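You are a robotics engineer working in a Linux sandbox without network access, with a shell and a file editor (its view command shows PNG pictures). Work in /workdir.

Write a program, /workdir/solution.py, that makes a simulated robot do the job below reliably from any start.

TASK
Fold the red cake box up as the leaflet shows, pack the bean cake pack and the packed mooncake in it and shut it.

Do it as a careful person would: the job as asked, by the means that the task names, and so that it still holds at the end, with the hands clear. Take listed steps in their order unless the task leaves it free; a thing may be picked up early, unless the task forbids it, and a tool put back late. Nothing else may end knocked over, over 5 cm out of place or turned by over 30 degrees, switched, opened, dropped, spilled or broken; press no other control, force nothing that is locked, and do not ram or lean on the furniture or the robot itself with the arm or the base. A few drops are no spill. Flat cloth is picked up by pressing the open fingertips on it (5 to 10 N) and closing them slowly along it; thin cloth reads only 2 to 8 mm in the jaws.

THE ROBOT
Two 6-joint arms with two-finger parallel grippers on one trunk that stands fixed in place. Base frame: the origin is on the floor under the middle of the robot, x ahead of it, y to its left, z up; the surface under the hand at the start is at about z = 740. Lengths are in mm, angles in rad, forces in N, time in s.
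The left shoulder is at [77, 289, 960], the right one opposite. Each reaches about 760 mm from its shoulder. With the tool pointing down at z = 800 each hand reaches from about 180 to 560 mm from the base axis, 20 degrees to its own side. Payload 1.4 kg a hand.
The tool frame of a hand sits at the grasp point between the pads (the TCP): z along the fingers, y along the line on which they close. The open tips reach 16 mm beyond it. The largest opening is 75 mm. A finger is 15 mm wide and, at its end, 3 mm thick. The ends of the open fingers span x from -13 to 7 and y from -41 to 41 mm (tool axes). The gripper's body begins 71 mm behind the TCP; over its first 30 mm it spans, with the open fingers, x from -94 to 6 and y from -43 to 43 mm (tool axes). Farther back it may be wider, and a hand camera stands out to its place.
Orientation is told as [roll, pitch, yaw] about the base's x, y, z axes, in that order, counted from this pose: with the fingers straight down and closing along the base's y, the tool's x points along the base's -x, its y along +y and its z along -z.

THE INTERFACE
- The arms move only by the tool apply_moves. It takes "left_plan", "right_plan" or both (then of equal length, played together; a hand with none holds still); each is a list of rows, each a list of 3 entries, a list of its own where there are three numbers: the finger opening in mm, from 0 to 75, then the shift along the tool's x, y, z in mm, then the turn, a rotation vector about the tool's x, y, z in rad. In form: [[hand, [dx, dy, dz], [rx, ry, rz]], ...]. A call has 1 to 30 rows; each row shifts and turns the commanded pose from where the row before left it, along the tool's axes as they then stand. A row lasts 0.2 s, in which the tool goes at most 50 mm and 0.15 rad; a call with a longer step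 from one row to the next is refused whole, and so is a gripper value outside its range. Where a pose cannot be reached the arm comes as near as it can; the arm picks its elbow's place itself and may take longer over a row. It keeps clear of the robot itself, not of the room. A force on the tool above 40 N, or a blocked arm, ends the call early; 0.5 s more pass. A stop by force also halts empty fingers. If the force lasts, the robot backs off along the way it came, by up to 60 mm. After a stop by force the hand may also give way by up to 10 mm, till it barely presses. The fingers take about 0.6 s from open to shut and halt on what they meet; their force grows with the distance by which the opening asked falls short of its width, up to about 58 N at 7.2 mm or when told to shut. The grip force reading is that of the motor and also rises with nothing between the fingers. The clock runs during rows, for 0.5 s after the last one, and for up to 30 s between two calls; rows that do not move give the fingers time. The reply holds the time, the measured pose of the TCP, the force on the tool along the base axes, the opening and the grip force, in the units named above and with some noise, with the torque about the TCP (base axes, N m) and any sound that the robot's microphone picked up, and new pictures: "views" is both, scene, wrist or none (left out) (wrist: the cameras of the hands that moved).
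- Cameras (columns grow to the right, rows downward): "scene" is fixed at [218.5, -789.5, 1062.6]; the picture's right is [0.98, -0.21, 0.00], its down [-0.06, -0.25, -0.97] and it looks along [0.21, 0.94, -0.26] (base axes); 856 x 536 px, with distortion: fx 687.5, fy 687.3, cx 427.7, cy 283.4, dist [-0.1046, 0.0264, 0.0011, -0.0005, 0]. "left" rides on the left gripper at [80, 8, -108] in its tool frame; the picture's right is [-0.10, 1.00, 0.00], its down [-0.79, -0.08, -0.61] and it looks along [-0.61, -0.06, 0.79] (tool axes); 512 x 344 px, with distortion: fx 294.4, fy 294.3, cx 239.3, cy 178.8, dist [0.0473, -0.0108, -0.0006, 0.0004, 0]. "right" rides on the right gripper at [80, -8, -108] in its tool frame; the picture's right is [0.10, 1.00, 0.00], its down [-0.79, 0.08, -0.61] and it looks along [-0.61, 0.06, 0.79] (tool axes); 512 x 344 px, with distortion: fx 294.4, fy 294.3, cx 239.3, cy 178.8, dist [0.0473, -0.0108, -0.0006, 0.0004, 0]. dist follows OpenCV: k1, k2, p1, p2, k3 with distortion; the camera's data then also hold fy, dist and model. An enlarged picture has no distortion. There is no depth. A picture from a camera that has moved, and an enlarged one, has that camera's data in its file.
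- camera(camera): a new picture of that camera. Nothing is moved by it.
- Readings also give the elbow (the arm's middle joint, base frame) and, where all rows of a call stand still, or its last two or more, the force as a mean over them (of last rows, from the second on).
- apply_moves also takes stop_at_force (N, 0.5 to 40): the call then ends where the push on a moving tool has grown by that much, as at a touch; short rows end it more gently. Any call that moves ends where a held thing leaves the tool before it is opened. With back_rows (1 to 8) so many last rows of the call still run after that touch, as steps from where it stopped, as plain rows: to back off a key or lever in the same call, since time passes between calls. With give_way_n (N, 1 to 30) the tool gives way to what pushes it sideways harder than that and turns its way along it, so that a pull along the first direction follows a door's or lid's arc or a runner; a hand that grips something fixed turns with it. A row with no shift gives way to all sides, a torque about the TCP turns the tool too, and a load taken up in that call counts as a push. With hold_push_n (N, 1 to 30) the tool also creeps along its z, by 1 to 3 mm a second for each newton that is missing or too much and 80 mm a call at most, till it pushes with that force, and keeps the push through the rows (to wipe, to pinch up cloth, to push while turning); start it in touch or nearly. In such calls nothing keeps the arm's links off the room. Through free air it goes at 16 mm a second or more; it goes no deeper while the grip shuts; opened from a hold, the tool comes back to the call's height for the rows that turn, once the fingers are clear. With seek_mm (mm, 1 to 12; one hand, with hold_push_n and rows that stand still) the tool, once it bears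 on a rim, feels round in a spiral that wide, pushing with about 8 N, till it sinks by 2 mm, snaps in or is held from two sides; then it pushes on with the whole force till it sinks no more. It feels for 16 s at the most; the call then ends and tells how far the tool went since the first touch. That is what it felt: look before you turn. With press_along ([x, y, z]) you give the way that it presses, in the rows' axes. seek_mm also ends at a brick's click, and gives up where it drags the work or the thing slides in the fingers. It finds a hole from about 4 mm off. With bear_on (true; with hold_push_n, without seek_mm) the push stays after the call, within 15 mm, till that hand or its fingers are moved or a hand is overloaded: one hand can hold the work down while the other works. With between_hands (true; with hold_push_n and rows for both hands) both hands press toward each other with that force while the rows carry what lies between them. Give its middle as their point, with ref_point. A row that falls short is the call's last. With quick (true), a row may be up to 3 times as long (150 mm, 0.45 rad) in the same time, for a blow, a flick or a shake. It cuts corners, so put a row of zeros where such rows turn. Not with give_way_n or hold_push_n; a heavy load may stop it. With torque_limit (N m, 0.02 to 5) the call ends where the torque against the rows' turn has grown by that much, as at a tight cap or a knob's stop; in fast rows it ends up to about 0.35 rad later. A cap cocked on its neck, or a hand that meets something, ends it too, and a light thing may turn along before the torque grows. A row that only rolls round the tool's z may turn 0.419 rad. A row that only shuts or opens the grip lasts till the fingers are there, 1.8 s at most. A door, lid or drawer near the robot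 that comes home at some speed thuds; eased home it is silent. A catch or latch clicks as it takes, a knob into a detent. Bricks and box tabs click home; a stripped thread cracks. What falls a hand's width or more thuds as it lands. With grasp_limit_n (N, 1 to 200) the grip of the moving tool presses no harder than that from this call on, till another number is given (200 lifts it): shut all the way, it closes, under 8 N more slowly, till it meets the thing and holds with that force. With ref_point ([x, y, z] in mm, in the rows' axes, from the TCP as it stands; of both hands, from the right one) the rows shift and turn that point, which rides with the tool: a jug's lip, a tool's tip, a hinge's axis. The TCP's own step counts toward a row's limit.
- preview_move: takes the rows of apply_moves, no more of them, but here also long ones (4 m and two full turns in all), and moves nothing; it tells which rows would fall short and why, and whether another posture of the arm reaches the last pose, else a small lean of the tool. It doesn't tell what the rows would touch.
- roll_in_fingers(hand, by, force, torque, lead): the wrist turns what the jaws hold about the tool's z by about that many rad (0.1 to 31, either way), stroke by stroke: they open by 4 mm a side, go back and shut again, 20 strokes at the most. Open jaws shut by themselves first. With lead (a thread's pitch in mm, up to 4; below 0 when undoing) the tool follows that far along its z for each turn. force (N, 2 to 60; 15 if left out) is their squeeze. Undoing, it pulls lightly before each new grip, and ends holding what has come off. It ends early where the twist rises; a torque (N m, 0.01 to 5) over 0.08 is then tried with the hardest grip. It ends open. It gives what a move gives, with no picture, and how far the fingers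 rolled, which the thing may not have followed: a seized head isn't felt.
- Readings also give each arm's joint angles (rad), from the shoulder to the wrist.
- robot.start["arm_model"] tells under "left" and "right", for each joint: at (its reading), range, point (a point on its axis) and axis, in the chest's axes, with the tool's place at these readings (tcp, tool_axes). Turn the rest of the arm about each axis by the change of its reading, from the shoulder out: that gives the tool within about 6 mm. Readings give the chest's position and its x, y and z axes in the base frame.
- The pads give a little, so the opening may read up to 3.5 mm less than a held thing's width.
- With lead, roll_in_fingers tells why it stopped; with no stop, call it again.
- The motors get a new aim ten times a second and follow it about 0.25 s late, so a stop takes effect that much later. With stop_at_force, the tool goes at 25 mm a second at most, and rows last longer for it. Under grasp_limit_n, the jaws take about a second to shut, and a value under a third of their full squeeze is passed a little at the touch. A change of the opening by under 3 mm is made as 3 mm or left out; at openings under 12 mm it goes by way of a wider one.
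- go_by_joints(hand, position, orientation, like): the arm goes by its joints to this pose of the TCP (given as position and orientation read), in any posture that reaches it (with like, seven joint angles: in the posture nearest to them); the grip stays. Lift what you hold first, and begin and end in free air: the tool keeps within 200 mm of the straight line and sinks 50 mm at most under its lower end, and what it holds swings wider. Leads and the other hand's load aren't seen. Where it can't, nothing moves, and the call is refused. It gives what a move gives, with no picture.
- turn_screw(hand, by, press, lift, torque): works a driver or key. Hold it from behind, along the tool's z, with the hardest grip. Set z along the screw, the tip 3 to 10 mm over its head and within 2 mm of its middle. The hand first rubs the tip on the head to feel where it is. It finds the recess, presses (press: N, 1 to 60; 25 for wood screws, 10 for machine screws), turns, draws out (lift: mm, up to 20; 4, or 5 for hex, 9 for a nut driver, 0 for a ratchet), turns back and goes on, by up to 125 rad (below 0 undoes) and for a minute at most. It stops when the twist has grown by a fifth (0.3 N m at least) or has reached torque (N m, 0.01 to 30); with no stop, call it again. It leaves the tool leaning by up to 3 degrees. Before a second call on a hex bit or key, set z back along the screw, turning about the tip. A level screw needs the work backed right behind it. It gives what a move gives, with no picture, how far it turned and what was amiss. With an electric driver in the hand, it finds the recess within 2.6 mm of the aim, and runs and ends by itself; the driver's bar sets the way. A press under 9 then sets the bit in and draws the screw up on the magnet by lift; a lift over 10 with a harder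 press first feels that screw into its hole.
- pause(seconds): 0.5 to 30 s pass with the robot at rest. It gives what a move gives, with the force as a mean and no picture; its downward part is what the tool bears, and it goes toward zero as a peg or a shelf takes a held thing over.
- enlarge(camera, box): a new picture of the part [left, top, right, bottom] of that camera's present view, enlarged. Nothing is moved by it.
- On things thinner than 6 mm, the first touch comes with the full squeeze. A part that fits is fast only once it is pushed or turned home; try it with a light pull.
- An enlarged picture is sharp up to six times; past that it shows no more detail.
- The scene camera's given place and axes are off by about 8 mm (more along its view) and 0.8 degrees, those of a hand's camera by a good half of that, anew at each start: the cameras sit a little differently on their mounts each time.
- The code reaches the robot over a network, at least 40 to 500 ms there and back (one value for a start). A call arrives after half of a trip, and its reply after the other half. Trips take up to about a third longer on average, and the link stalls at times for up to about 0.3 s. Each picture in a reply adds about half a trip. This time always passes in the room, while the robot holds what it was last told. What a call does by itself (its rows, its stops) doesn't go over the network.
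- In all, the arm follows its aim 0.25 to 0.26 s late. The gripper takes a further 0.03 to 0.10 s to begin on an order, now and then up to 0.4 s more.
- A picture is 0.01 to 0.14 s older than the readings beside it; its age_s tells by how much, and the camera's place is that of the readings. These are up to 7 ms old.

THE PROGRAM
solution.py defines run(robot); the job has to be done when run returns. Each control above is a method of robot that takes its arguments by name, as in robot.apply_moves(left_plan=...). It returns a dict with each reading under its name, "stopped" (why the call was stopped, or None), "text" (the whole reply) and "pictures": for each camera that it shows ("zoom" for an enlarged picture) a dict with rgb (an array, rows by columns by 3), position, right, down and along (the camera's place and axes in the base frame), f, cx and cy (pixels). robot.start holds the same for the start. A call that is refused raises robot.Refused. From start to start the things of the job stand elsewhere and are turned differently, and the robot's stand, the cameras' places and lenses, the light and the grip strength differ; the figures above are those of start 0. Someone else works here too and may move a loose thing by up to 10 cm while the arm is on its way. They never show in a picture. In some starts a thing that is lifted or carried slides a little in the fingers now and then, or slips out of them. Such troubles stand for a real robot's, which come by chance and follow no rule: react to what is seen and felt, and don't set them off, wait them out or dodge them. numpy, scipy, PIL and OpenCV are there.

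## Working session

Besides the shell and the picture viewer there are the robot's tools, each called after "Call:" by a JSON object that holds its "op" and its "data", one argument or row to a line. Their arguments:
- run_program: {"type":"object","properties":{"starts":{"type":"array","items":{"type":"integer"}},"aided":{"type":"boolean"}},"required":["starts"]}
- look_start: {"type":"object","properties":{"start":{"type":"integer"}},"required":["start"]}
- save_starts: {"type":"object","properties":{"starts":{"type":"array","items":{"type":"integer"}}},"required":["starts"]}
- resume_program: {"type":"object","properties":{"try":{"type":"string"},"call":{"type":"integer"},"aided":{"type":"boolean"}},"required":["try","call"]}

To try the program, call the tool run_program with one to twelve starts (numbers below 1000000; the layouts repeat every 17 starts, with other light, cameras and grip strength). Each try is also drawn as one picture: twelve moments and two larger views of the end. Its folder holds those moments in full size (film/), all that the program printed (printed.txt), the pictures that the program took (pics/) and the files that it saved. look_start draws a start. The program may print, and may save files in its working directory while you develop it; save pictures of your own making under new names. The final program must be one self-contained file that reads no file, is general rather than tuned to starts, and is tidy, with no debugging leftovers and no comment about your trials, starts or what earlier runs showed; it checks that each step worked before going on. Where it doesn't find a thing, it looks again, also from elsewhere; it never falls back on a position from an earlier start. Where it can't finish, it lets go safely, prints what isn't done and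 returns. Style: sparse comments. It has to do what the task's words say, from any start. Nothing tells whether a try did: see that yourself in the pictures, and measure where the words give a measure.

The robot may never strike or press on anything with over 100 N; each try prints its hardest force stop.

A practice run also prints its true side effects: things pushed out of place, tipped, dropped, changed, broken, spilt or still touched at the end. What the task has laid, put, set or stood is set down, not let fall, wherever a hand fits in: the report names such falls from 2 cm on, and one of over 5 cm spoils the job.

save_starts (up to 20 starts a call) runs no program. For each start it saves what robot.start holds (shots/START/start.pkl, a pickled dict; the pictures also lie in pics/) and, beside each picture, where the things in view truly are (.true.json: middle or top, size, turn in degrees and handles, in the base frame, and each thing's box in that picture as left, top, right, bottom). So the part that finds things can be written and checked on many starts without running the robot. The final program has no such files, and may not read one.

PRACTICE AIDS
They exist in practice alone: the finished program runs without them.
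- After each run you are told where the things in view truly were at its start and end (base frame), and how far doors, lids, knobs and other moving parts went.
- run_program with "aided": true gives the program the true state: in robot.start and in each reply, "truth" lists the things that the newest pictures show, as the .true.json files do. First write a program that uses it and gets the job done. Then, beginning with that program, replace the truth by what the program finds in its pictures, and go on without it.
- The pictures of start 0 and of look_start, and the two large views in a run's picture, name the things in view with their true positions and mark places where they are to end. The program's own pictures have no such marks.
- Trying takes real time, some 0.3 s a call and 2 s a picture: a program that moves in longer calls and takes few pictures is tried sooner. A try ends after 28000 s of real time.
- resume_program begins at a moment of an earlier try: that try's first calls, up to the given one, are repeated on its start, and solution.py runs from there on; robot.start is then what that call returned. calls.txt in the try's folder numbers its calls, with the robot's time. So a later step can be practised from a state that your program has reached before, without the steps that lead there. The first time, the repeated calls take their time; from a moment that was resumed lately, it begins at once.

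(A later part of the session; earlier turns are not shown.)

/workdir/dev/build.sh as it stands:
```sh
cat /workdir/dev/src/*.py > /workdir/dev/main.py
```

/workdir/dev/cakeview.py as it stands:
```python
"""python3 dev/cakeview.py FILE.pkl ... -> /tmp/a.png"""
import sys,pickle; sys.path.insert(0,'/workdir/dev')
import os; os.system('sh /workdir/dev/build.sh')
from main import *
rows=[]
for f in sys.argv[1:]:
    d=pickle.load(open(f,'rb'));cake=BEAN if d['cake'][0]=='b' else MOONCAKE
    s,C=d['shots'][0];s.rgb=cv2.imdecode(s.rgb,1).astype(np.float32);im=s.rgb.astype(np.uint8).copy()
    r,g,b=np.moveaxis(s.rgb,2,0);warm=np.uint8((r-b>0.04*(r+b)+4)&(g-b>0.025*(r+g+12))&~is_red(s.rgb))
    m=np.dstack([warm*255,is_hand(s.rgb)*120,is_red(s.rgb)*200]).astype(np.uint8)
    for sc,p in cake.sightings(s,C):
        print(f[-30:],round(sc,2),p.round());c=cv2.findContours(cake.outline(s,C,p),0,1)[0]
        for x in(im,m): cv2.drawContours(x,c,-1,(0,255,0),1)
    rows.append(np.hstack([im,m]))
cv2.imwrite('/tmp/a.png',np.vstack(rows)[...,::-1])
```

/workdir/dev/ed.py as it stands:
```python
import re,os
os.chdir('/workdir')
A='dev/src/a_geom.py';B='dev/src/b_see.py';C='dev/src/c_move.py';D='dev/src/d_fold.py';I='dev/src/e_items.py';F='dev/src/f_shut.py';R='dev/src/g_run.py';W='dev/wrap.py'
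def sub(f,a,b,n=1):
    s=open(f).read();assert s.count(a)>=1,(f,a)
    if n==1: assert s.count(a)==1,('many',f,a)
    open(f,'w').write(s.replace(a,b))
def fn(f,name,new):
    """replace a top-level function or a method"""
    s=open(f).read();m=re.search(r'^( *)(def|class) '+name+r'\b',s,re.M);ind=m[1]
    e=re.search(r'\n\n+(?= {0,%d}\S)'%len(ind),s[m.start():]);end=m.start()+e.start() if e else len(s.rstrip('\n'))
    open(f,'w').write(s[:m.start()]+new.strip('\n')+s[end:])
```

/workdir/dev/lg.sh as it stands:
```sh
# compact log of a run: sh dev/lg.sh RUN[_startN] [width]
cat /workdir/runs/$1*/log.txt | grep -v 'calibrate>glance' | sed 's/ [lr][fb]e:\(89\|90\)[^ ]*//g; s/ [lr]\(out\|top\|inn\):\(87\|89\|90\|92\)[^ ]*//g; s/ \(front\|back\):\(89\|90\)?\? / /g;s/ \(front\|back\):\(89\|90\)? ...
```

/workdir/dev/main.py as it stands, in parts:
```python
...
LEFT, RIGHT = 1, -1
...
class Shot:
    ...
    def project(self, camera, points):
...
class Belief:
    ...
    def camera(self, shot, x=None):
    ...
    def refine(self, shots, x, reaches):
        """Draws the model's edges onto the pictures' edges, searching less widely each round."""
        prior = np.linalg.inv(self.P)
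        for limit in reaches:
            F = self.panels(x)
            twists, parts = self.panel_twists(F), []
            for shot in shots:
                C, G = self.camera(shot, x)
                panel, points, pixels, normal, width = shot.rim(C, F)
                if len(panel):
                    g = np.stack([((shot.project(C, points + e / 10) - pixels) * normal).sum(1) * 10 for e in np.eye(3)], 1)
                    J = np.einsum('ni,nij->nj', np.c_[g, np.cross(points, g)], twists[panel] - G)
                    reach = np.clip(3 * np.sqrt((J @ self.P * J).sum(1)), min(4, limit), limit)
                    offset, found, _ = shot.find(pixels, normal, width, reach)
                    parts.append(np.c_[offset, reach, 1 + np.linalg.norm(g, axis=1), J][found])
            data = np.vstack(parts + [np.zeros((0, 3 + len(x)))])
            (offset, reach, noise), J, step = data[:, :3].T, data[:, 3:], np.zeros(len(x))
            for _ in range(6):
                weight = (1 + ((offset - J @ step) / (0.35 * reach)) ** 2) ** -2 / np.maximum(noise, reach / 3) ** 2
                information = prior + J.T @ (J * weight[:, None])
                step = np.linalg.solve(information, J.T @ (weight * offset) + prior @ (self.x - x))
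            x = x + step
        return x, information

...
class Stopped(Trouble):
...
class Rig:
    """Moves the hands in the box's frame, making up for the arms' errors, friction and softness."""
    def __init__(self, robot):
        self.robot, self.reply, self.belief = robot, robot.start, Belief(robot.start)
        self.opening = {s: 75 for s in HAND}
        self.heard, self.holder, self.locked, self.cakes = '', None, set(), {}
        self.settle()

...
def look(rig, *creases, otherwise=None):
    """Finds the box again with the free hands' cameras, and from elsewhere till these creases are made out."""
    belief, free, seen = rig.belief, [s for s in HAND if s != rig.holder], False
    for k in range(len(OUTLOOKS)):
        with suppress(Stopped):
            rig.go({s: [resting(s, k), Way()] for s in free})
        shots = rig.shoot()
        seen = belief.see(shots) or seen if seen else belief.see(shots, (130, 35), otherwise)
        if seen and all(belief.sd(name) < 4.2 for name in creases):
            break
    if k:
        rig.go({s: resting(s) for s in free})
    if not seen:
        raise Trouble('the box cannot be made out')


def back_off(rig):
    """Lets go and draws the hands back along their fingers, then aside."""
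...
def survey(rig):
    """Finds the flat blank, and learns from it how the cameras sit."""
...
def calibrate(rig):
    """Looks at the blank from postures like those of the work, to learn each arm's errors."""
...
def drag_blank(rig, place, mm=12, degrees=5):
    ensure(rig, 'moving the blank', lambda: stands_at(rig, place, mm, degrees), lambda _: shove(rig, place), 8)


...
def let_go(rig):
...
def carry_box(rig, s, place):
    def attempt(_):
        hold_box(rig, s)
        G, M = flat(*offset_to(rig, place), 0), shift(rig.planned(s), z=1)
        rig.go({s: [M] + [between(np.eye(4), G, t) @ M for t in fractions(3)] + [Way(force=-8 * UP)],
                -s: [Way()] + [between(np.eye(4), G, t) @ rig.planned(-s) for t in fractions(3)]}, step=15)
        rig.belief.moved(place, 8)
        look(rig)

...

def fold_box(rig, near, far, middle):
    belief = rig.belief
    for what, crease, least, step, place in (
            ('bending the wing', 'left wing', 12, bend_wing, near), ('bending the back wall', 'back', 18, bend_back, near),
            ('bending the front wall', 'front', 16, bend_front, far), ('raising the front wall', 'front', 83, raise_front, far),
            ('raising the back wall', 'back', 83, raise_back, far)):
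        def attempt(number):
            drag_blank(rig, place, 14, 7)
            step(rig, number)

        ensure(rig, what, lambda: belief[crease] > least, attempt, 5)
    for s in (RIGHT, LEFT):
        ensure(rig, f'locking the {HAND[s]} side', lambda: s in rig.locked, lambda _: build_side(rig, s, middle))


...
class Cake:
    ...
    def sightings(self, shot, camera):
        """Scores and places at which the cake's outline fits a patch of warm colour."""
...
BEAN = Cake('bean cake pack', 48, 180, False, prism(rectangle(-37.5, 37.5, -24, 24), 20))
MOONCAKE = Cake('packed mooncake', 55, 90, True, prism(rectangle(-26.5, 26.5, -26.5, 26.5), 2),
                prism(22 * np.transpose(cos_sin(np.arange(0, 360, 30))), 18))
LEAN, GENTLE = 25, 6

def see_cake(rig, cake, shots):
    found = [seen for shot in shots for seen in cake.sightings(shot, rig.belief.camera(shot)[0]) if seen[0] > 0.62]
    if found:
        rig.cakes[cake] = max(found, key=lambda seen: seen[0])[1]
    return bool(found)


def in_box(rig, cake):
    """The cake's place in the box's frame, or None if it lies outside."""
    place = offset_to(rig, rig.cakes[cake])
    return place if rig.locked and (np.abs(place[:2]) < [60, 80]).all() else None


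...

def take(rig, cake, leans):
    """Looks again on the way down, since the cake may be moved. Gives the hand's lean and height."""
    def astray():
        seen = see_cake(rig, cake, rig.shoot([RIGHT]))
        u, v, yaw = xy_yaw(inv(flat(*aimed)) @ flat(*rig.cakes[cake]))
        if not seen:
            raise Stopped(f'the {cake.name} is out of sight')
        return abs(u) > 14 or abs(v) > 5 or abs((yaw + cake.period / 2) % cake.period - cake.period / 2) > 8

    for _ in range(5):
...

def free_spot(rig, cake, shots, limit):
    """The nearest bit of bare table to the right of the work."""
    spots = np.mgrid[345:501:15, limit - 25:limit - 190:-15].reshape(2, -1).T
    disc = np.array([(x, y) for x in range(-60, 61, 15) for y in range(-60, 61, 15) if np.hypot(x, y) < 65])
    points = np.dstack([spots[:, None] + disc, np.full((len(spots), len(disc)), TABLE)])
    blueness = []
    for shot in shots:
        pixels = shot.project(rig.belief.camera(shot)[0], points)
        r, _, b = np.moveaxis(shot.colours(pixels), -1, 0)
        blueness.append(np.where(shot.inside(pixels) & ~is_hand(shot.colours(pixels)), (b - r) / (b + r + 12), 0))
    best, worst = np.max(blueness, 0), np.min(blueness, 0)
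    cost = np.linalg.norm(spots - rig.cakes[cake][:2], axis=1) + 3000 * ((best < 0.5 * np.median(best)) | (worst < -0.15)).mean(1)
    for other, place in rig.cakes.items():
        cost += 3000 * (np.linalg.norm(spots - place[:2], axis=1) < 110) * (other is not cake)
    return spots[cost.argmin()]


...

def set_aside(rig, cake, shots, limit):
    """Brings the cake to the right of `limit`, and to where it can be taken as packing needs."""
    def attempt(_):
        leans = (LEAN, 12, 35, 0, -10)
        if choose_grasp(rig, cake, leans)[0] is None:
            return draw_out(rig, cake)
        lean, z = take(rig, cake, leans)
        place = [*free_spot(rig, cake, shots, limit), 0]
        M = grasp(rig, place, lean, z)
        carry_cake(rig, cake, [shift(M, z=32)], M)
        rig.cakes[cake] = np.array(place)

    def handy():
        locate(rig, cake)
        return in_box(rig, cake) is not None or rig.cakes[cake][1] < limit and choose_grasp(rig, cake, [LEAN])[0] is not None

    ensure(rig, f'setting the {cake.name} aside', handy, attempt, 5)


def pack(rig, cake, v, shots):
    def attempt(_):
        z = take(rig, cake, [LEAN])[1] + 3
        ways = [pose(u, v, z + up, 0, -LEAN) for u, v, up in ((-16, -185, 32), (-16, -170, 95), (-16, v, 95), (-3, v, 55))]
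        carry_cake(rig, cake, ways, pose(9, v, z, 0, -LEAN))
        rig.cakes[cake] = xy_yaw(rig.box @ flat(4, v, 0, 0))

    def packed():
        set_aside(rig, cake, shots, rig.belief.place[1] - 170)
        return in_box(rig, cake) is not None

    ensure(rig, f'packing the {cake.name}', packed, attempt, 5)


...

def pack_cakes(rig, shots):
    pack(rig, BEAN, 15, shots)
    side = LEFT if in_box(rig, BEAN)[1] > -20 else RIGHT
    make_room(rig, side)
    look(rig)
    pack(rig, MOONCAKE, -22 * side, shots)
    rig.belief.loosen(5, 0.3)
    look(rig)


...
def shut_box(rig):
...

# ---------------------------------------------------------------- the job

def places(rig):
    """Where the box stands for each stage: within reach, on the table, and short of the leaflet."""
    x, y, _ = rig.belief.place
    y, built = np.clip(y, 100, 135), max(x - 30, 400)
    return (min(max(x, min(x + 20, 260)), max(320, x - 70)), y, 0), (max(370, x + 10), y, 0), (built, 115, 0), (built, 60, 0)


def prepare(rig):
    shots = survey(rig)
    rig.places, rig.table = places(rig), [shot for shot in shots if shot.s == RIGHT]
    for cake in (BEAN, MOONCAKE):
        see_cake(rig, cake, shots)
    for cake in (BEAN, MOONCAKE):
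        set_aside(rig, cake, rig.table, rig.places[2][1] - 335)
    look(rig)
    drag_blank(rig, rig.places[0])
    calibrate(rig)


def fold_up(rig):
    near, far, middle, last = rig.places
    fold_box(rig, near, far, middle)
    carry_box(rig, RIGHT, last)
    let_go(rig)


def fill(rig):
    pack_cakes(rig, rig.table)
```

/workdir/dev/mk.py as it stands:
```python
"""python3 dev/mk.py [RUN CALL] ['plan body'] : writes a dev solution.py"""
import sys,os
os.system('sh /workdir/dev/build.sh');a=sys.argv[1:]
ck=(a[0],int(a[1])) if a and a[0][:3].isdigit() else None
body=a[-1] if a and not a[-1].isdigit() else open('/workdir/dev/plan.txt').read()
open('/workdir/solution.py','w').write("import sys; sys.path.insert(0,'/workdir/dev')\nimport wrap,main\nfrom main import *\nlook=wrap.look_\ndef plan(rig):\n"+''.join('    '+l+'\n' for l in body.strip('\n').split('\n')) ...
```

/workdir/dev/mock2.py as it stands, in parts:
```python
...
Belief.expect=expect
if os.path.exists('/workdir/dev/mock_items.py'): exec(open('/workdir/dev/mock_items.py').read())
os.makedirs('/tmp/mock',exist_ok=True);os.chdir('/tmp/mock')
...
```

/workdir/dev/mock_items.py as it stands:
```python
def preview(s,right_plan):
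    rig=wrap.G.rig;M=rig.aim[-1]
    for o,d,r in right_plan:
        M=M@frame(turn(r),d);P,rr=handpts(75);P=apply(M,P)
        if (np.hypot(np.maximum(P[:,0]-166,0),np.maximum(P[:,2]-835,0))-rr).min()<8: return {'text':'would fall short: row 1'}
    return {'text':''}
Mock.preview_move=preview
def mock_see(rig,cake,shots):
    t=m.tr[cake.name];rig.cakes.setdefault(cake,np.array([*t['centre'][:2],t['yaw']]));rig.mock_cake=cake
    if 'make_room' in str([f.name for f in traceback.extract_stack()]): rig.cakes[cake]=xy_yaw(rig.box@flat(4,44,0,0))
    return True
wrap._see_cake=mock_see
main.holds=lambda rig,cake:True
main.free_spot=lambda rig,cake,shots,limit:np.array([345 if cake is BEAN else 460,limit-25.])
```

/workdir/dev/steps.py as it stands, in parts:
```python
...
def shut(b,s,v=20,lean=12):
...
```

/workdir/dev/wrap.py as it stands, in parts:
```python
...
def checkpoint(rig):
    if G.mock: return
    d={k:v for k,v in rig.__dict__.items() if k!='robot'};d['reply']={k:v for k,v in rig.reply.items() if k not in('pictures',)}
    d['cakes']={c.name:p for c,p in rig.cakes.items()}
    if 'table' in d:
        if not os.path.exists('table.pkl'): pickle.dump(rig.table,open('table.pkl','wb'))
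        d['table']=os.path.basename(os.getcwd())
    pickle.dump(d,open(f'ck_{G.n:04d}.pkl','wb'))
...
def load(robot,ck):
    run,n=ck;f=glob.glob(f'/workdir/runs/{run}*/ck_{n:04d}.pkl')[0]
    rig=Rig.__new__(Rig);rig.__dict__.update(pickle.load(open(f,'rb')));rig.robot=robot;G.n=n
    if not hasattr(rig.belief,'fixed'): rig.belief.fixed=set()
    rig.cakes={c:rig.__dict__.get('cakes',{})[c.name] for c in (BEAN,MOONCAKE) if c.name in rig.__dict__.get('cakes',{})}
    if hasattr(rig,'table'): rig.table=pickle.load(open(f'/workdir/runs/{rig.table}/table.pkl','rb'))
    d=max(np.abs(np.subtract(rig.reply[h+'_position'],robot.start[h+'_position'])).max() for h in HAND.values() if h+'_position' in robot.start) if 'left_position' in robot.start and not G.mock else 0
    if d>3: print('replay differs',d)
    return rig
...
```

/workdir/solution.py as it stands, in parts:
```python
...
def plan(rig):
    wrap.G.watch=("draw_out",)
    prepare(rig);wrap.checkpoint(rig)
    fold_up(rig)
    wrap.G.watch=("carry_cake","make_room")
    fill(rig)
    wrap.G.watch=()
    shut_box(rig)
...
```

View /tmp/a.png

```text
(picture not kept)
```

```bash
cd /workdir && cat > /tmp/e.py <<'E'
import sys; sys.path.insert(0,'/workdir/dev')
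from ed import *
fn(I,'see_cake','''
def see_cake(rig, cake, shots):
    """Glare may hide a part of the cake, so a weaker match will do where it was last seen."""
    last = rig.cakes.get(cake, np.zeros(3))
    found = [(score + 0.27 * (np.linalg.norm(place[:2] - last[:2]) < 25), place)
             for shot in shots for score, place in cake.sightings(shot, rig.belief.camera(shot)[0])]
    score, place = max(found, key=lambda seen: seen[0], default=(0, None))
    if score > 0.62:
        rig.cakes[cake] = place
    return score > 0.62
''')
sub(I,"def take(rig, cake, leans):","def take(rig, cake, leans, attempt):")
sub(I,"        if not seen:\n            raise Stopped(f'the {cake.name} is out of sight')","        if not seen and not attempt:\n            raise Stopped(f'the {cake.name} is out of sight')")
sub(I,"""    def attempt(_):
        leans =""","""    def attempt(number):
        leans =""")
sub(I,"take(rig, cake, leans)\n","take(rig, cake, leans, number)\n")
sub(I,"""    def attempt(_):
        z = take(rig, cake, [LEAN])[1]""","""    def attempt(number):
        z = take(rig, cake, [LEAN], number)[1]""")
sub(I,"def free_spot(rig, cake, shots, limit):","def free_spot(rig, cake, limit):")
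sub(I,"    for shot in shots:\n        pixels = shot.project(rig.belief","    for shot in rig.table_shots:\n        pixels = shot.project(rig.belief")
sub(I,"def set_aside(rig, cake, shots, limit):","def set_aside(rig, cake, limit):")
sub(I,"free_spot(rig, cake, shots, limit), 0]","free_spot(rig, cake, limit), 0]")
sub(I,"def pack(rig, cake, v, shots):","def pack(rig, cake, v):")
sub(I,"set_aside(rig, cake, shots, rig","set_aside(rig, cake, rig")
sub(I,"def pack_cakes(rig, shots):","def pack_cakes(rig):")
sub(I,"pack(rig, BEAN, 15, shots)","pack(rig, BEAN, 15)")
sub(I,"-22 * side, shots)","-22 * side)")
sub(C,"self.heard, self.holder, self.locked, self.cakes = '', None, set(), {}","self.heard, self.holder, self.locked = '', None, set()\n        self.cakes, self.table_shots, self.places = {}, [], None")
s=open(D).read()
i=s.index('def fold_box');s=s[:i]+s[i:].replace("def fold_box(rig, near, far, middle):\n    belief = rig.belief","def fold_box(rig):\n    belief, (near, far, middle, last) = rig.belief, rig.places").rstrip('\n')+"\n    carry_box(rig, RIGHT, last)\n    let_go(rig)\n\n\n"
open(D,'w').write(s)
open(R,'w').write('''# ---------------------------------------------------------------- the job

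def work_places(rig):
    """Where the box stands for each stage: within reach, on the table, and short of the leaflet."""
    x, y, _ = rig.belief.place
    y, built = np.clip(y, 100, 135), max(x - 30, 400)
    return (min(max(x, min(x + 20, 260)), max(320, x - 70)), y, 0), (max(370, x + 10), y, 0), (built, 115, 0), (built, 60, 0)


def prepare(rig):
    shots = survey(rig)
    rig.places, rig.table_shots = work_places(rig), [shot for shot in shots if shot.s == RIGHT]
    for cake in (BEAN, MOONCAKE):
        see_cake(rig, cake, shots)
    for cake in (BEAN, MOONCAKE):
        set_aside(rig, cake, rig.places[2][1] - 335)
    look(rig)
    drag_blank(rig, rig.places[0])
    calibrate(rig)


def run(robot):
    rig = Rig(robot)
    steps = {'making room for the work': prepare, 'folding the box': fold_box, 'packing the cakes': pack_cakes, 'shutting the box': shut_box}
    for k, step in enumerate(steps.values()):
        try:
            step(rig)
        except (Trouble, robot.Refused) as trouble:
            print(f'Gave up ({trouble}). Not done: {", ".join(list(steps)[k:])}.')
            back_off(rig)
            return
    print('The box is folded, packed and shut.')
''')
sub(W,"""    if 'table' in d:
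        if not os.path.exists('table.pkl'): pickle.dump(rig.table,open('table.pkl','wb'))
        d['table']=os.path.basename(os.getcwd())""","""    if d.pop('table_shots'):
        if not os.path.exists('table.pkl'): pickle.dump(rig.table_shots,open('table.pkl','wb'))
        d['table']=os.path.basename(os.getcwd())""")
sub(W,"    if hasattr(rig,'table'): rig.table=pickle","    rig.table_shots=[]\n    if hasattr(rig,'table'): rig.table_shots=pickle")
sub('dev/mock_items.py',"lambda rig,cake,shots,limit","lambda rig,cake,limit")
open('dev/plan.txt','w').write('''if not rig.places: prepare(rig);wrap.checkpoint(rig)
if not rig.locked=={1,-1} or rig.holder and not rig.belief['right wing']>50: fold_box(rig)
if not all(c in rig.cakes and in_box(rig,c) is not None for c in (BEAN,MOONCAKE)): pack_cakes(rig)
shut_box(rig)
''')
E
python3 /tmp/e.py; python3 dev/mk.py; python3 dev/mock2.py 2 2>&1 | grep -v lean | cut -c1-150
```

```text
== start 2 [383.0, 148.0, 741.0]
calls 277 t 668.4999999999997 real 11
!! bend_wing:982 lift_edge:973 | fing-body 24
!! raise_front:1062 | body-body 26
!! fold_ear:1153 | body-cam 28
!! roll_side:1215 | body-j5 15, j5-j5 18
!! roll_side:1220 | body-j5 29
!! roll_side:1221 | body-j5 29
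```

Call:
{"op": "run_program", "data": {
  "starts": [2,8,13,14],
  "aided": true
}}

```text
start 2: the program ran to its end; ended at 393 s after 191 calls; force stops 1, the hardest at 40 N; side effects: gift front is still touched; picture: runs/093_start2/film.png
truly, at the start (base frame, mm): red cake box middle [383.0, 148.0, 741.0], turned -70.0 degrees; bean cake pack middle [421.0, -172.0, 750.0], turned -59.0 degrees; red cake box inside top [387.0, 149.0, 743.0], turned -70.0 degrees; packed mooncake middle [596.0, -11.0, 751.0], turned 10.0 degrees; red cake box front wall middle [294.0, 115.0, 741.0], turned to 0.0 degrees (shut 90.0, open 0.0); red cake box left front ear middle [256.0, 221.0, 741.0], turned to -0.0 degrees (shut 90.0, open 0.0); red cake box right front ear middle [333.0, 10.0, 741.0], turned to -0.0 degrees (shut 90.0, open 0.0); red cake box left outer wall middle [341.0, 263.0, 741.0], turned to 0.0 degrees (shut 90.0, open 0.0); red cake box right outer wall middle [425.0, 33.0, 741.0], turned to 0.0 degrees (shut 90.0, open 0.0); red cake box left wall top middle [328.0, 298.0, 741.0], turned to 0.0 degrees (shut 90.0, open 0.0); red cake box back wall middle [473.0, 181.0, 741.0], turned to -0.0 degrees (shut 90.0, open 0.0); red cake box right wall top middle [438.0, -2.0, 741.0], turned to 0.0 degrees (shut 90.0, open 0.0); red cake box left inner wall middle [315.0, 332.0, 741.0], turned to 0.0 degrees (shut 90.0, open 0.0); red cake box left back ear middle [433.0, 286.0, 741.0], turned to 0.0 degrees (shut 90.0, open 0.0); yellow t-shirt middle [527.0, -456.0, 766.0], its own corners (two of the hem, then the upper outer ends) [[545.0, -464.0, 741.0], [511.0, -406.0, 741.0], [489.0, -369.0, 745.0], [593.0, -529.0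, 741.0]], the middle of its top edge [526.0, -341.0, 741.0], 24% lying open; red cake box right back ear middle [510.0, 75.0, 741.0], turned to 0.0 degrees (shut 90.0, open 0.0)
truly, at the end (base frame, mm): bean cake pack middle [347.0, -253.0, 750.0], turned 0.0 degrees; packed mooncake middle [483.0, -264.0, 751.0], turned -1.0 degrees
truly, parts that move: red cake box front wall turns from 90 (shut) to 0 (open) degrees: 0 at the start, -2.6 to 0.4 on the way, -1.1 at the end; red cake box left front ear turns from 90 (shut) to 0 (open) degrees: -0 at the start, -0 to 0.2 on the way, 0.2 at the end; red cake box right front ear turns from 90 (shut) to 0 (open) degrees: -0 at the start, -0 to 1.3 on the way, 0.9 at the end; red cake box left outer wall turns from 90 (shut) to 0 (open) degrees: 0 at the start, -0.7 to 0 on the way, -0.2 at the end; red cake box right outer wall turns from 90 (shut) to 0 (open) degrees: 0 at the start, -1.4 to 0.3 on the way, 0.1 at the end; red cake box left wall top turns from 90 (shut) to 0 (open) degrees: 0 at the start, 0 to 0.7 on the way, 0.7 at the end; red cake box back wall turns from 90 (shut) to 0 (open) degrees: -0 at the start, -0.1 to 57.6 on the way, -0.1 at the end; red cake box right wall top turns from 90 (shut) to 0 (open) degrees: 0 at the start, 0 to 0.4 on the way, 0.2 at the end
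setting the bean cake pack aside: the bean cake pack is out of sight
bending the front wall: stopped in row 19 (right hand): the force on the tool passed its limit at 40 N (the readings are from after the stop); the commanded pose is now the measured one
TROUBLE the box cannot be made out ['fold_box', 'ensure', 'attempt', 'bend_front', 'look_', 'look']
calls 191 t 393.1 real 479

start 8: the program ran to its end; ended at 819 s after 419 calls; force stops 0; side effects: none; picture: runs/093_start8/film.png
truly, at the start (base frame, mm): red cake box middle [222.0, 234.0, 741.0], turned -84.0 degrees; bean cake pack middle [267.0, -43.0, 750.0], turned -3.0 degrees; red cake box inside top [226.0, 235.0, 743.0], turned -84.0 degrees; packed mooncake middle [356.0, 37.0, 751.0], turned 10.0 degrees; red cake box right inner wall middle [243.0, 39.0, 741.0], turned to 0.0 degrees (shut 90.0, open 0.0); red cake box right wall top middle [239.0, 75.0, 741.0], turned to 0.0 degrees (shut 90.0, open 0.0); red cake box left outer wall middle [209.0, 356.0, 741.0], turned to 0.0 degrees (shut 90.0, open 0.0); red cake box left wall top middle [205.0, 393.0, 741.0], turned to 0.0 degrees (shut 90.0, open 0.0); red cake box left back ear middle [304.0, 356.0, 741.0], turned to 0.0 degrees (shut 90.0, open 0.0); red cake box left inner wall middle [201.0, 430.0, 741.0], turned to 0.0 degrees (shut 90.0, open 0.0); red cake box right outer wall middle [235.0, 112.0, 741.0], turned to 0.0 degrees (shut 90.0, open 0.0); red cake box right back ear middle [327.0, 132.0, 741.0], turned to 0.0 degrees (shut 90.0, open 0.0); red cake box left front ear middle [116.0, 336.0, 741.0], turned to -0.0 degrees (shut 90.0, open 0.0); red cake box back wall middle [317.0, 244.0, 741.0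], turned to -0.0 degrees (shut 90.0, open 0.0); red cake box left lid wing middle [400.0, 356.0, 741.0], turned to 0.0 degrees (shut 90.0, open 0.0); red cake box right lid wing middle [422.0, 152.0, 741.0], turned to 0.0 degrees (shut 90.0, open 0.0)
truly, at the end (base frame, mm): red cake box middle [408.0, 73.0, 741.0], turned -89.0 degrees; bean cake pack middle [413.0, 105.0, 753.0], turned -3.0 degrees; red cake box inside top [412.0, 74.0, 743.0], turned -89.0 degrees; packed mooncake middle [510.0, -370.0, 751.0], turned 0.0 degrees; red cake box front wall middle [347.0, 73.0, 775.0], turned to 89.8 degrees (shut 90.0, open 0.0); red cake box left wall top middle [407.0, 159.0, 809.0], turned to 93.2 degrees (shut 90.0, open 0.0); red cake box right wall top middle [409.0, -12.0, 809.0], turned to 91.6 degrees (shut 90.0, open 0.0); red cake box lid middle [471.0, 74.0, 869.0], turned to -0.2 degrees (shut 90.0, open 0.0); red cake box left inner wall middle [407.0, 155.0, 776.0], turned to 86.2 degrees (shut 90.0, open 0.0); red cake box left outer wall middle [407.0, 162.0, 776.0], turned to 89.6 degrees (shut 90.0, open 0.0); red cake box tuck flap middle [472.0, 74.0, 960.0], turned to 1.2 degrees (shut 90.0, open 0.0); red cake box right inner wall middle [409.0, -8.0, 776.0], turned to 87.8 degrees (shut 90.0, open 0.0); red cake box left lid wing middle [469.0, 177.0, 870.0], turned to 1.9 degrees (shut 90.0, open 0.0); red cake box right outer wall middle [409.0, -15.0, 776.0], turned to 89.6 degrees (shut 90.0, open 0.0); red cake box right lid wing middle [472.0, -28.0, 870.0], turned to 1.3 degrees (shut 90.0, open 0.0); red cake box back wall middle [470.0, 74.0, 776.0], turned to 89.4 degrees (shut 90.0, open 0.0)
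truly, parts that move: red cake box right inner wall turns from 90 (shut) to 0 (open) degrees: 0 at the start, 0 to 116.5 on the way, 87.8 at the end; red cake box right wall top turns from 90 (shut) to 0 (open) degrees: 0 at the start, 0 to 98 on the way, 91.6 at the end; red cake box left outer wall turns from 90 (shut) to 0 (open) degrees: 0 at the start, 0 to 90.3 on the way, 89.6 at the end; red cake box left wall top turns from 90 (shut) to 0 (open) degrees: 0 at the start, 0 to 98.3 on the way, 93.2 at the end; red cake box left back ear turns from 90 (shut) to 0 (open) degrees: 0 at the start, -35.4 to 161.6 on the way, 89.5 at the end; red cake box left inner wall turns from 90 (shut) to 0 (open) degrees: 0 at the start, -0.1 to 102.8 on the way, 86.2 at the end; red cake box right outer wall turns from 90 (shut) to 0 (open) degrees: 0 at the start, 0 to 90.3 on the way, 89.6 at the end; red cake box right back ear turns from 90 (shut) to 0 (open) degrees: 0 at the start, -35.4 to 163.5 on the way, 89.5 at the end
folding the right front ear: right hand out of reach, approached as far as the arm can: row 16 (row 16: the arm would meet the robot's body; short by 25.0 mm and 0.0 rad)
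folding the right front ear: right hand out of reach, approached as far as the arm can: row 15 (row 15: the arm would meet the robot's body; short by 9.0 mm and 0.0 rad)
folding the right front ear: right hand out of reach, approached as far as the arm can: row 15 (row 15: the arm would meet the robot's body; short by 12.0 mm and 0.0 rad)
TROUBLE making room in the box ['pack_cakes', 'make_room', 'ensure']
calls 419 t 819.0 real 1335

start 13: the program ran to its end; ended at 374 s after 170 calls; force stops 0; side effects: gift on the floor; picture: runs/093_start13/film.png
truly, at the start (base frame, mm): red cake box middle [431.0, 265.0, 741.0], turned -81.0 degrees; bean cake pack middle [468.0, -48.0, 750.0], turned -32.0 degrees; red cake box inside top [435.0, 266.0, 743.0], turned -81.0 degrees; packed mooncake middle [363.0, -38.0, 751.0], turned -28.0 degrees; red cake box front wall middle [337.0, 250.0, 741.0], turned to 0.0 degrees (shut 90.0, open 0.0); red cake box left front ear middle [320.0, 361.0, 741.0], turned to -0.0 degrees (shut 90.0, open 0.0); red cake box left outer wall middle [411.0, 386.0, 741.0], turned to 0.0 degrees (shut 90.0, open 0.0); red cake box right front ear middle [356.0, 139.0, 741.0], turned to -0.0 degrees (shut 90.0, open 0.0); yellow t-shirt middle [577.0, -406.0, 766.0], its own corners (two of the hem, then the upper outer ends) [[595.0, -414.0, 741.0], [561.0, -356.0, 741.0], [539.0, -319.0, 745.0], [643.0, -479.0, 741.0]], the middle of its top edge [576.0, -291.0, 741.0], 24% lying open; red cake box left wall top middle [405.0, 423.0, 741.0], turned to 0.0 degrees (shut 90.0, open 0.0); red cake box right outer wall middle [451.0, 144.0, 741.0], turned to 0.0 degrees (shut 90.0, open 0.0); red cake box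 back wall middle [525.0, 281.0, 741.0], turned to -0.0 degrees (shut 90.0, open 0.0); red cake box left inner wall middle [399.0, 459.0, 741.0], turned to 0.0 degrees (shut 90.0, open 0.0); red cake box left back ear middle [505.0, 391.0, 741.0], turned to 0.0 degrees (shut 90.0, open 0.0); red cake box right wall top middle [457.0, 107.0, 741.0], turned to 0.0 degrees (shut 90.0, open 0.0); red cake box right back ear middle [542.0, 169.0, 741.0], turned to 0.0 degrees (shut 90.0, open 0.0)
truly, at the end (base frame, mm): red cake box middle [233.0, 550.0, 21.0], turned 77.0 degrees; bean cake pack middle [453.0, -256.0, 750.0], turned -2.0 degrees; red cake box inside top [229.0, 551.0, 21.0], turned 77.0 degrees; packed mooncake middle [381.0, -340.0, 751.0], turned -2.0 degrees
truly, parts that move: red cake box front wall turns from 90 (shut) to 0 (open) degrees: 0 at the start, -0.1 to 0 on the way, -0.1 at the end; red cake box left front ear turns from 90 (shut) to 0 (open) degrees: -0 at the start, -0 to -0 on the way, 0 at the end; red cake box left outer wall turns from 90 (shut) to 0 (open) degrees: 0 at the start, 0 to 0 on the way, 0 at the end; red cake box right front ear turns from 90 (shut) to 0 (open) degrees: -0 at the start, -0 to 0.1 on the way, 0.1 at the end; red cake box left wall top turns from 90 (shut) to 0 (open) degrees: 0 at the start, 0 to 0.3 on the way, 0.3 at the end; red cake box right outer wall turns from 90 (shut) to 0 (open) degrees: 0 at the start, 0 to 0 on the way, 0 at the end; red cake box back wall turns from 90 (shut) to 0 (open) degrees: -0 at the start, -0 to 61.1 on the way, 19.9 at the end; red cake box left inner wall turns from 90 (shut) to 0 (open) degrees: 0 at the start, 0 to 0 on the way, 0 at the end
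setting the bean cake pack aside: the bean cake pack is out of sight
TROUBLE the box cannot be made out ['fold_box', 'ensure', 'attempt', 'bend_front', 'look_', 'look']
calls 170 t 373.7 real 423

start 14: the program ran to its end; ended at 714 s after 327 calls; force stops 3, the hardest at 42 N; side effects: none; picture: runs/093_start14/film.png
truly, at the start (base frame, mm): red cake box middle [288.0, 208.0, 741.0], turned -67.0 degrees; bean cake pack middle [301.0, -202.0, 750.0], turned 52.0 degrees; red cake box inside top [291.0, 210.0, 743.0], turned -67.0 degrees; packed mooncake middle [252.0, -75.0, 751.0], turned 11.0 degrees; red cake box right front ear middle [244.0, 68.0, 741.0], turned to -0.0 degrees (shut 90.0, open 0.0); red cake box right inner wall middle [364.0, 27.0, 741.0], turned to 0.0 degrees (shut 90.0, open 0.0); red cake box right wall top middle [349.0, 60.0, 741.0], turned to 0.0 degrees (shut 90.0, open 0.0); red cake box right outer wall middle [335.0, 95.0, 741.0], turned to 0.0 degrees (shut 90.0, open 0.0); red cake box back wall middle [376.0, 245.0, 741.0], turned to -0.0 degrees (shut 90.0, open 0.0); red cake box left back ear middle [331.0, 348.0, 741.0], turned to 0.0 degrees (shut 90.0, open 0.0); red cake box left outer wall middle [241.0, 321.0, 741.0], turned to 0.0 degrees (shut 90.0, open 0.0); red cake box front wall middle [200.0, 171.0, 741.0], turned to 0.0 degrees (shut 90.0, open 0.0); red cake box right back ear middle [418.0, 141.0, 741.0], turned to 0.0 degrees (shut 90.0, open 0.0); red cake box lid middle [463.0, 281.0, 741.0], turned to -0.0 degrees (shut 90.0, open 0.0); red cake box left wall top middle [226.0, 355.0, 741.0], turned to 0.0 degrees (shut 90.0, open 0.0); red cake box left lid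 wing middle [424.0, 376.0, 741.0], turned to 0.0 degrees (shut 90.0, open 0.0)
truly, at the end (base frame, mm): red cake box middle [406.0, 126.0, 741.0], turned -92.0 degrees; bean cake pack middle [375.0, -255.0, 750.0], turned -1.0 degrees; red cake box inside top [410.0, 126.0, 743.0], turned -92.0 degrees; packed mooncake middle [483.0, -261.0, 751.0], turned -91.0 degrees; red cake box left lid wing middle [467.0, 225.0, 870.0], turned to 20.5 degrees (shut 90.0, open 0.0); red cake box right inner wall middle [402.0, 24.0, 817.0], turned to 69.5 degrees (shut 90.0, open 0.0); red cake box right wall top middle [400.0, -5.0, 798.0], turned to 31.2 degrees (shut 90.0, open 0.0); red cake box right lid wing middle [467.0, 21.0, 870.0], turned to 1.2 degrees (shut 90.0, open 0.0); red cake box left front ear middle [339.0, 241.0, 773.0], turned to -16.4 degrees (shut 90.0, open 0.0); red cake box right front ear middle [365.0, 43.0, 777.0], turned to 89.5 degrees (shut 90.0, open 0.0); red cake box right outer wall middle [401.0, 17.0, 768.0], turned to 51.4 degrees (shut 90.0, open 0.0); red cake box tuck flap middle [474.0, 123.0, 960.0], turned to 1.2 degrees (shut 90.0, open 0.0); red cake box left inner wall middle [414.0, 323.0, 742.0], turned to -0.0 degrees (shut 90.0, open 0.0); red cake box left wall top middle [413.0, 286.0, 742.0], turned to 0.1 degrees (shut 90.0, open 0.0); red cake box right back ear middle [437.0, 39.0, 775.0], turned to 87.6 degrees (shut 90.0, open 0.0); red cake box left outer wall middle [411.0, 249.0, 742.0], turned to 0.0 degrees (shut 90.0, open 0.0)
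truly, parts that move: red cake box right front ear turns from 90 (shut) to 0 (open) degrees: -0 at the start, -34.1 to 172 on the way, 89.5 at the end; red cake box right inner wall turns from 90 (shut) to 0 (open) degrees: 0 at the start, 0 to 120.5 on the way, 69.5 at the end; red cake box right wall top turns from 90 (shut) to 0 (open) degrees: 0 at the start, 0 to 68.5 on the way, 31.2 at the end; red cake box right outer wall turns from 90 (shut) to 0 (open) degrees: 0 at the start, 0 to 90.4 on the way, 51.4 at the end; red cake box back wall turns from 90 (shut) to 0 (open) degrees: -0 at the start, -0 to 150.5 on the way, 88.4 at the end; red cake box left back ear turns from 90 (shut) to 0 (open) degrees: 0 at the start, -33.7 to 0.1 on the way, -16.5 at the end; red cake box left outer wall turns from 90 (shut) to 0 (open) degrees: 0 at the start, 0 to 0.5 on the way, 0 at the end; red cake box front wall turns from 90 (shut) to 0 (open) degrees: 0 at the start, 0 to 149 on the way, 84.7 at the end
bending the wing: left hand out of reach, approached as far as the arm can: row 7 (row 7: the arm would meet the other arm; short by 6.0 mm and 0.0 rad)
locking the right side: stopped in row 9 (right hand): the force on the tool passed its limit at 42 N (the readings are from after the stop); the commanded pose is now the measured one
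locking the right side: stopped in row 8 (right hand): the force on the tool passed its limit at 41 N (the readings are from after the stop); the commanded pose is now the measured one
locking the right side: stopped in row 8 (right hand): the force on the tool passed its limit at 42 N (the readings are from after the stop); the commanded pose is now the measured one
TROUBLE locking the right side ['fold_box', 'ensure']
calls 327 t 713.0 real 1071
```

```bash
cd /workdir; ls -d runs/093*; wc -l runs/093*/log.txt
```

```text
runs/093_start13
runs/093_start14
runs/093_start2
runs/093_start8
   46 runs/093_start13/log.txt
   62 runs/093_start14/log.txt
   49 runs/093_start2/log.txt
   82 runs/093_start8/log.txt
  239 total
```

```bash
cd /workdir; sh dev/lg.sh 093_start2 170 | tail -32; echo; sh dev/lg.sh 093_start13 170 | tail -26
```

```text
9 survey>find_blank lrlrlr  1217/1277 [386 150  21] d[3 2 1] 3s
9 prepare bean ['0.94', '0.96', '0.82', '0.81'] [ 425. -166.  -58.] box[ -74. -310.  -79.] d[4. 6.] 1 
9 prepare pack ['0.74', '0.85', '0.81', '0.68', '0.89', '0.91'] [597.  -7.   7.] box[ 142. -221.  -14.] d[1. 4.] -3 
11 locate bean ['0.96'] [ 422. -166.  121.] box[ -77. -309.  100.] d[1. 6.] 0 
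15 take>astray bean [] NO [356.0, -174.0, 750.0] 
26 prepare lr  575/595 [387 147  21] d[ 4 -1  1]
28 locate bean ['0.99'] [ 362. -171.  -57.] box[-136. -289.  -78.] d[6. 3.] 0 
32 take>astray bean ['0.96'] [ 365. -169.  -56.] box[-132. -288.  -77.] d[9. 5.] 1 
34 take>astray bean ['0.84'] [ 366. -168.  -56.] box[-131. -288.  -77.] d[10.  6.] 1 
46 locate bean ['0.98'] [ 352. -247.    0.] box[-172. -357.  -21.] d[5. 6.] 0 
49 locate pack ['0.87'] [596.  -5.  11.] box[ 142. -217.  -10.] d[0. 6.] 1 
53 take>astray pack ['0.93'] [602.  -8.  10.] box[ 146. -221.  -11.] d[6. 3.] 0 
55 take>astray pack ['0.78'] [594. -10.  12.] box[ 138. -220.   -9.] d[-2.  1.] 2 
67 locate pack ['0.90'] [ 487. -259.   89.] box[ -49. -416.   68.] d[4. 5.] 0 
71 prepare lr  575/591 [387 148  21] d[ 4 -0  1]
77 drag_blank>shove lr  580/598 [362 137  11] d[8 1 1]
82 drag_blank>shove lr  569/584 [335 132   3] d[10 -1 -0]
87 drag_blank>shove lr  575/592 [328 135   1] d[10 -0 -0]
129 bend_wing>lift_edge>glance l  69/88 [329 136   1] d[11  1 -0]
137 bend_wing lr  565/583 [330 135   1] d[12  0 -0] lwin:18? 1s
139 bend_back>glance l  96/104 [330 136   1] d[12  1 -0] lwin:18
147 bend_back lr  551/578 [338 136  -7] d[12  1 -0] back:21? lwin:26? 3s
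153 drag_blank>shove lr  536/570 [399 135  -1] d[11  1  0] back:19? lwin:26
156    !! bend_front None stopped in row 19 (right hand): the force on the tool passed its limit at 40 N (the readings are from after the stop); the commanded pose is now
167 look lr  505/555 [393 119 -10] d[12  2  0] back:17? lid:-3? lbe:0(4) lwin:26?
172 drag_blank>shove lr  534/565 [387 132  -5] d[12  1 -0] back:18? lid:-3? lbe:1(4) lwin:26?
177    !! bend_front thud None []
181 bend_front lr NO 0/573 [387 132  -5] d[ 395 -122   49] tilt164 front:24~10? back:14~7? lid:-3? lwin:26? 16s
184 bend_front lr NO 0/599 [387 132  -5] d[ 395 -122   49] tilt164 front:24~10? back:14~7? lid:-3? lwin:26? 19s
187 bend_front lr NO 0/529 [387 132  -5] d[ 395 -122   49] tilt164 front:24~10? back:14~7? lid:-3? lwin:26? 17s
190 bend_front lr NO 0/502 [387 132  -5] d[ 395 -122   49] tilt164 front:24~10? back:14~7? lid:-3? lwin:26? 16s

9 prepare pack ['0.96', '0.98', '0.95', '0.98'] [358. -33. -27.] box[-116. -285.  -38.] d[-5.  5.] 1 
11 locate bean ['0.96'] [464. -40. -31.] box[ -14. -312.  -42.] d[-4.  8.] 1 
15 take>astray bean ['0.77'] [467. -41. -31.] box[ -11. -314.  -42.] d[-1.  7.] 1 
17 take>astray bean [] NO [468.0, -48.0, 750.0] 
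28 prepare lr  583/595 [419 271  11] d[-12   6   2]
30 locate bean ['0.98'] [470. -36. -30.] box[ -10. -311.  -41.] d[ 2. 12.] 2 
34 take>astray bean ['0.87'] [468. -36. -31.] box[ -12. -311.  -42.] d[-0. 12.] 1 
36 take>astray bean ['0.56'] [468. -34. 150.] box[ -11. -309.  139.] d[ 0. 14.] 2 
48 locate bean ['0.98', '0.56'] [ 456. -247.    0.] box[ -66. -515.  -11.] d[3. 9.] 2 
51 locate pack ['0.96'] [362. -25. -26.] box[-114. -279.  -37.] d[-1. 13.] 2 
55 take>astray pack ['0.87'] [366. -26. -26.] box[-110. -281.  -37.] d[ 3. 12.] 2 
57 take>astray pack ['0.49'] [364. -23. -24.] box[-112. -277.  -35.] d[ 1. 15.] 4 
69 locate pack ['0.93'] [ 387. -335.    0.] box[-150. -588.  -11.] d[6. 5.] 2 
73 prepare lr  572/587 [418 272  11] d[-13   7   2]
79 drag_blank>shove lr  571/585 [387 194   3] d[-7  5  1]
85 drag_blank>shove lr  578/590 [354 133  -2] d[-4  5  1]
127 bend_wing>lift_edge>glance l  69/83 [355 133  -2] d[-3  5  1]
135 bend_wing lr  559/574 [356 132  -2] d[-2  3  2] lwin:20? 1s
137 bend_back>glance l  95/102 [355 132  -2] d[-3  3  2] lwin:19
145 bend_back lr  544/577 [367 131 -13] d[-2  4  1] back:23? lwin:25? 3s
151 drag_blank>shove lr  517/557 [427 137  -2] d[-3  6  1] back:21? lwin:25? 2s
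154    !! bend_front thud None []
160 bend_front lr NO 0/550 [427 137  -2] d[ 194 -413 -169] tilt18 front:24~10? back:17~7? lwin:25? 18s
163 bend_front lr NO 4/598 [427 137  -2] d[ 194 -413 -169] tilt18 front:24~10? back:17~7? lwin:25? 19s
166 bend_front lr NO 0/489 [427 137  -2] d[ 194 -413 -169] tilt18 front:24~10? back:17~7? lwin:25? 22s
169 bend_front lr NO 0/491 [427 137  -2] d[ 194 -413 -169] tilt18 front:24~10? back:17~7? lwin:25? 16s
```

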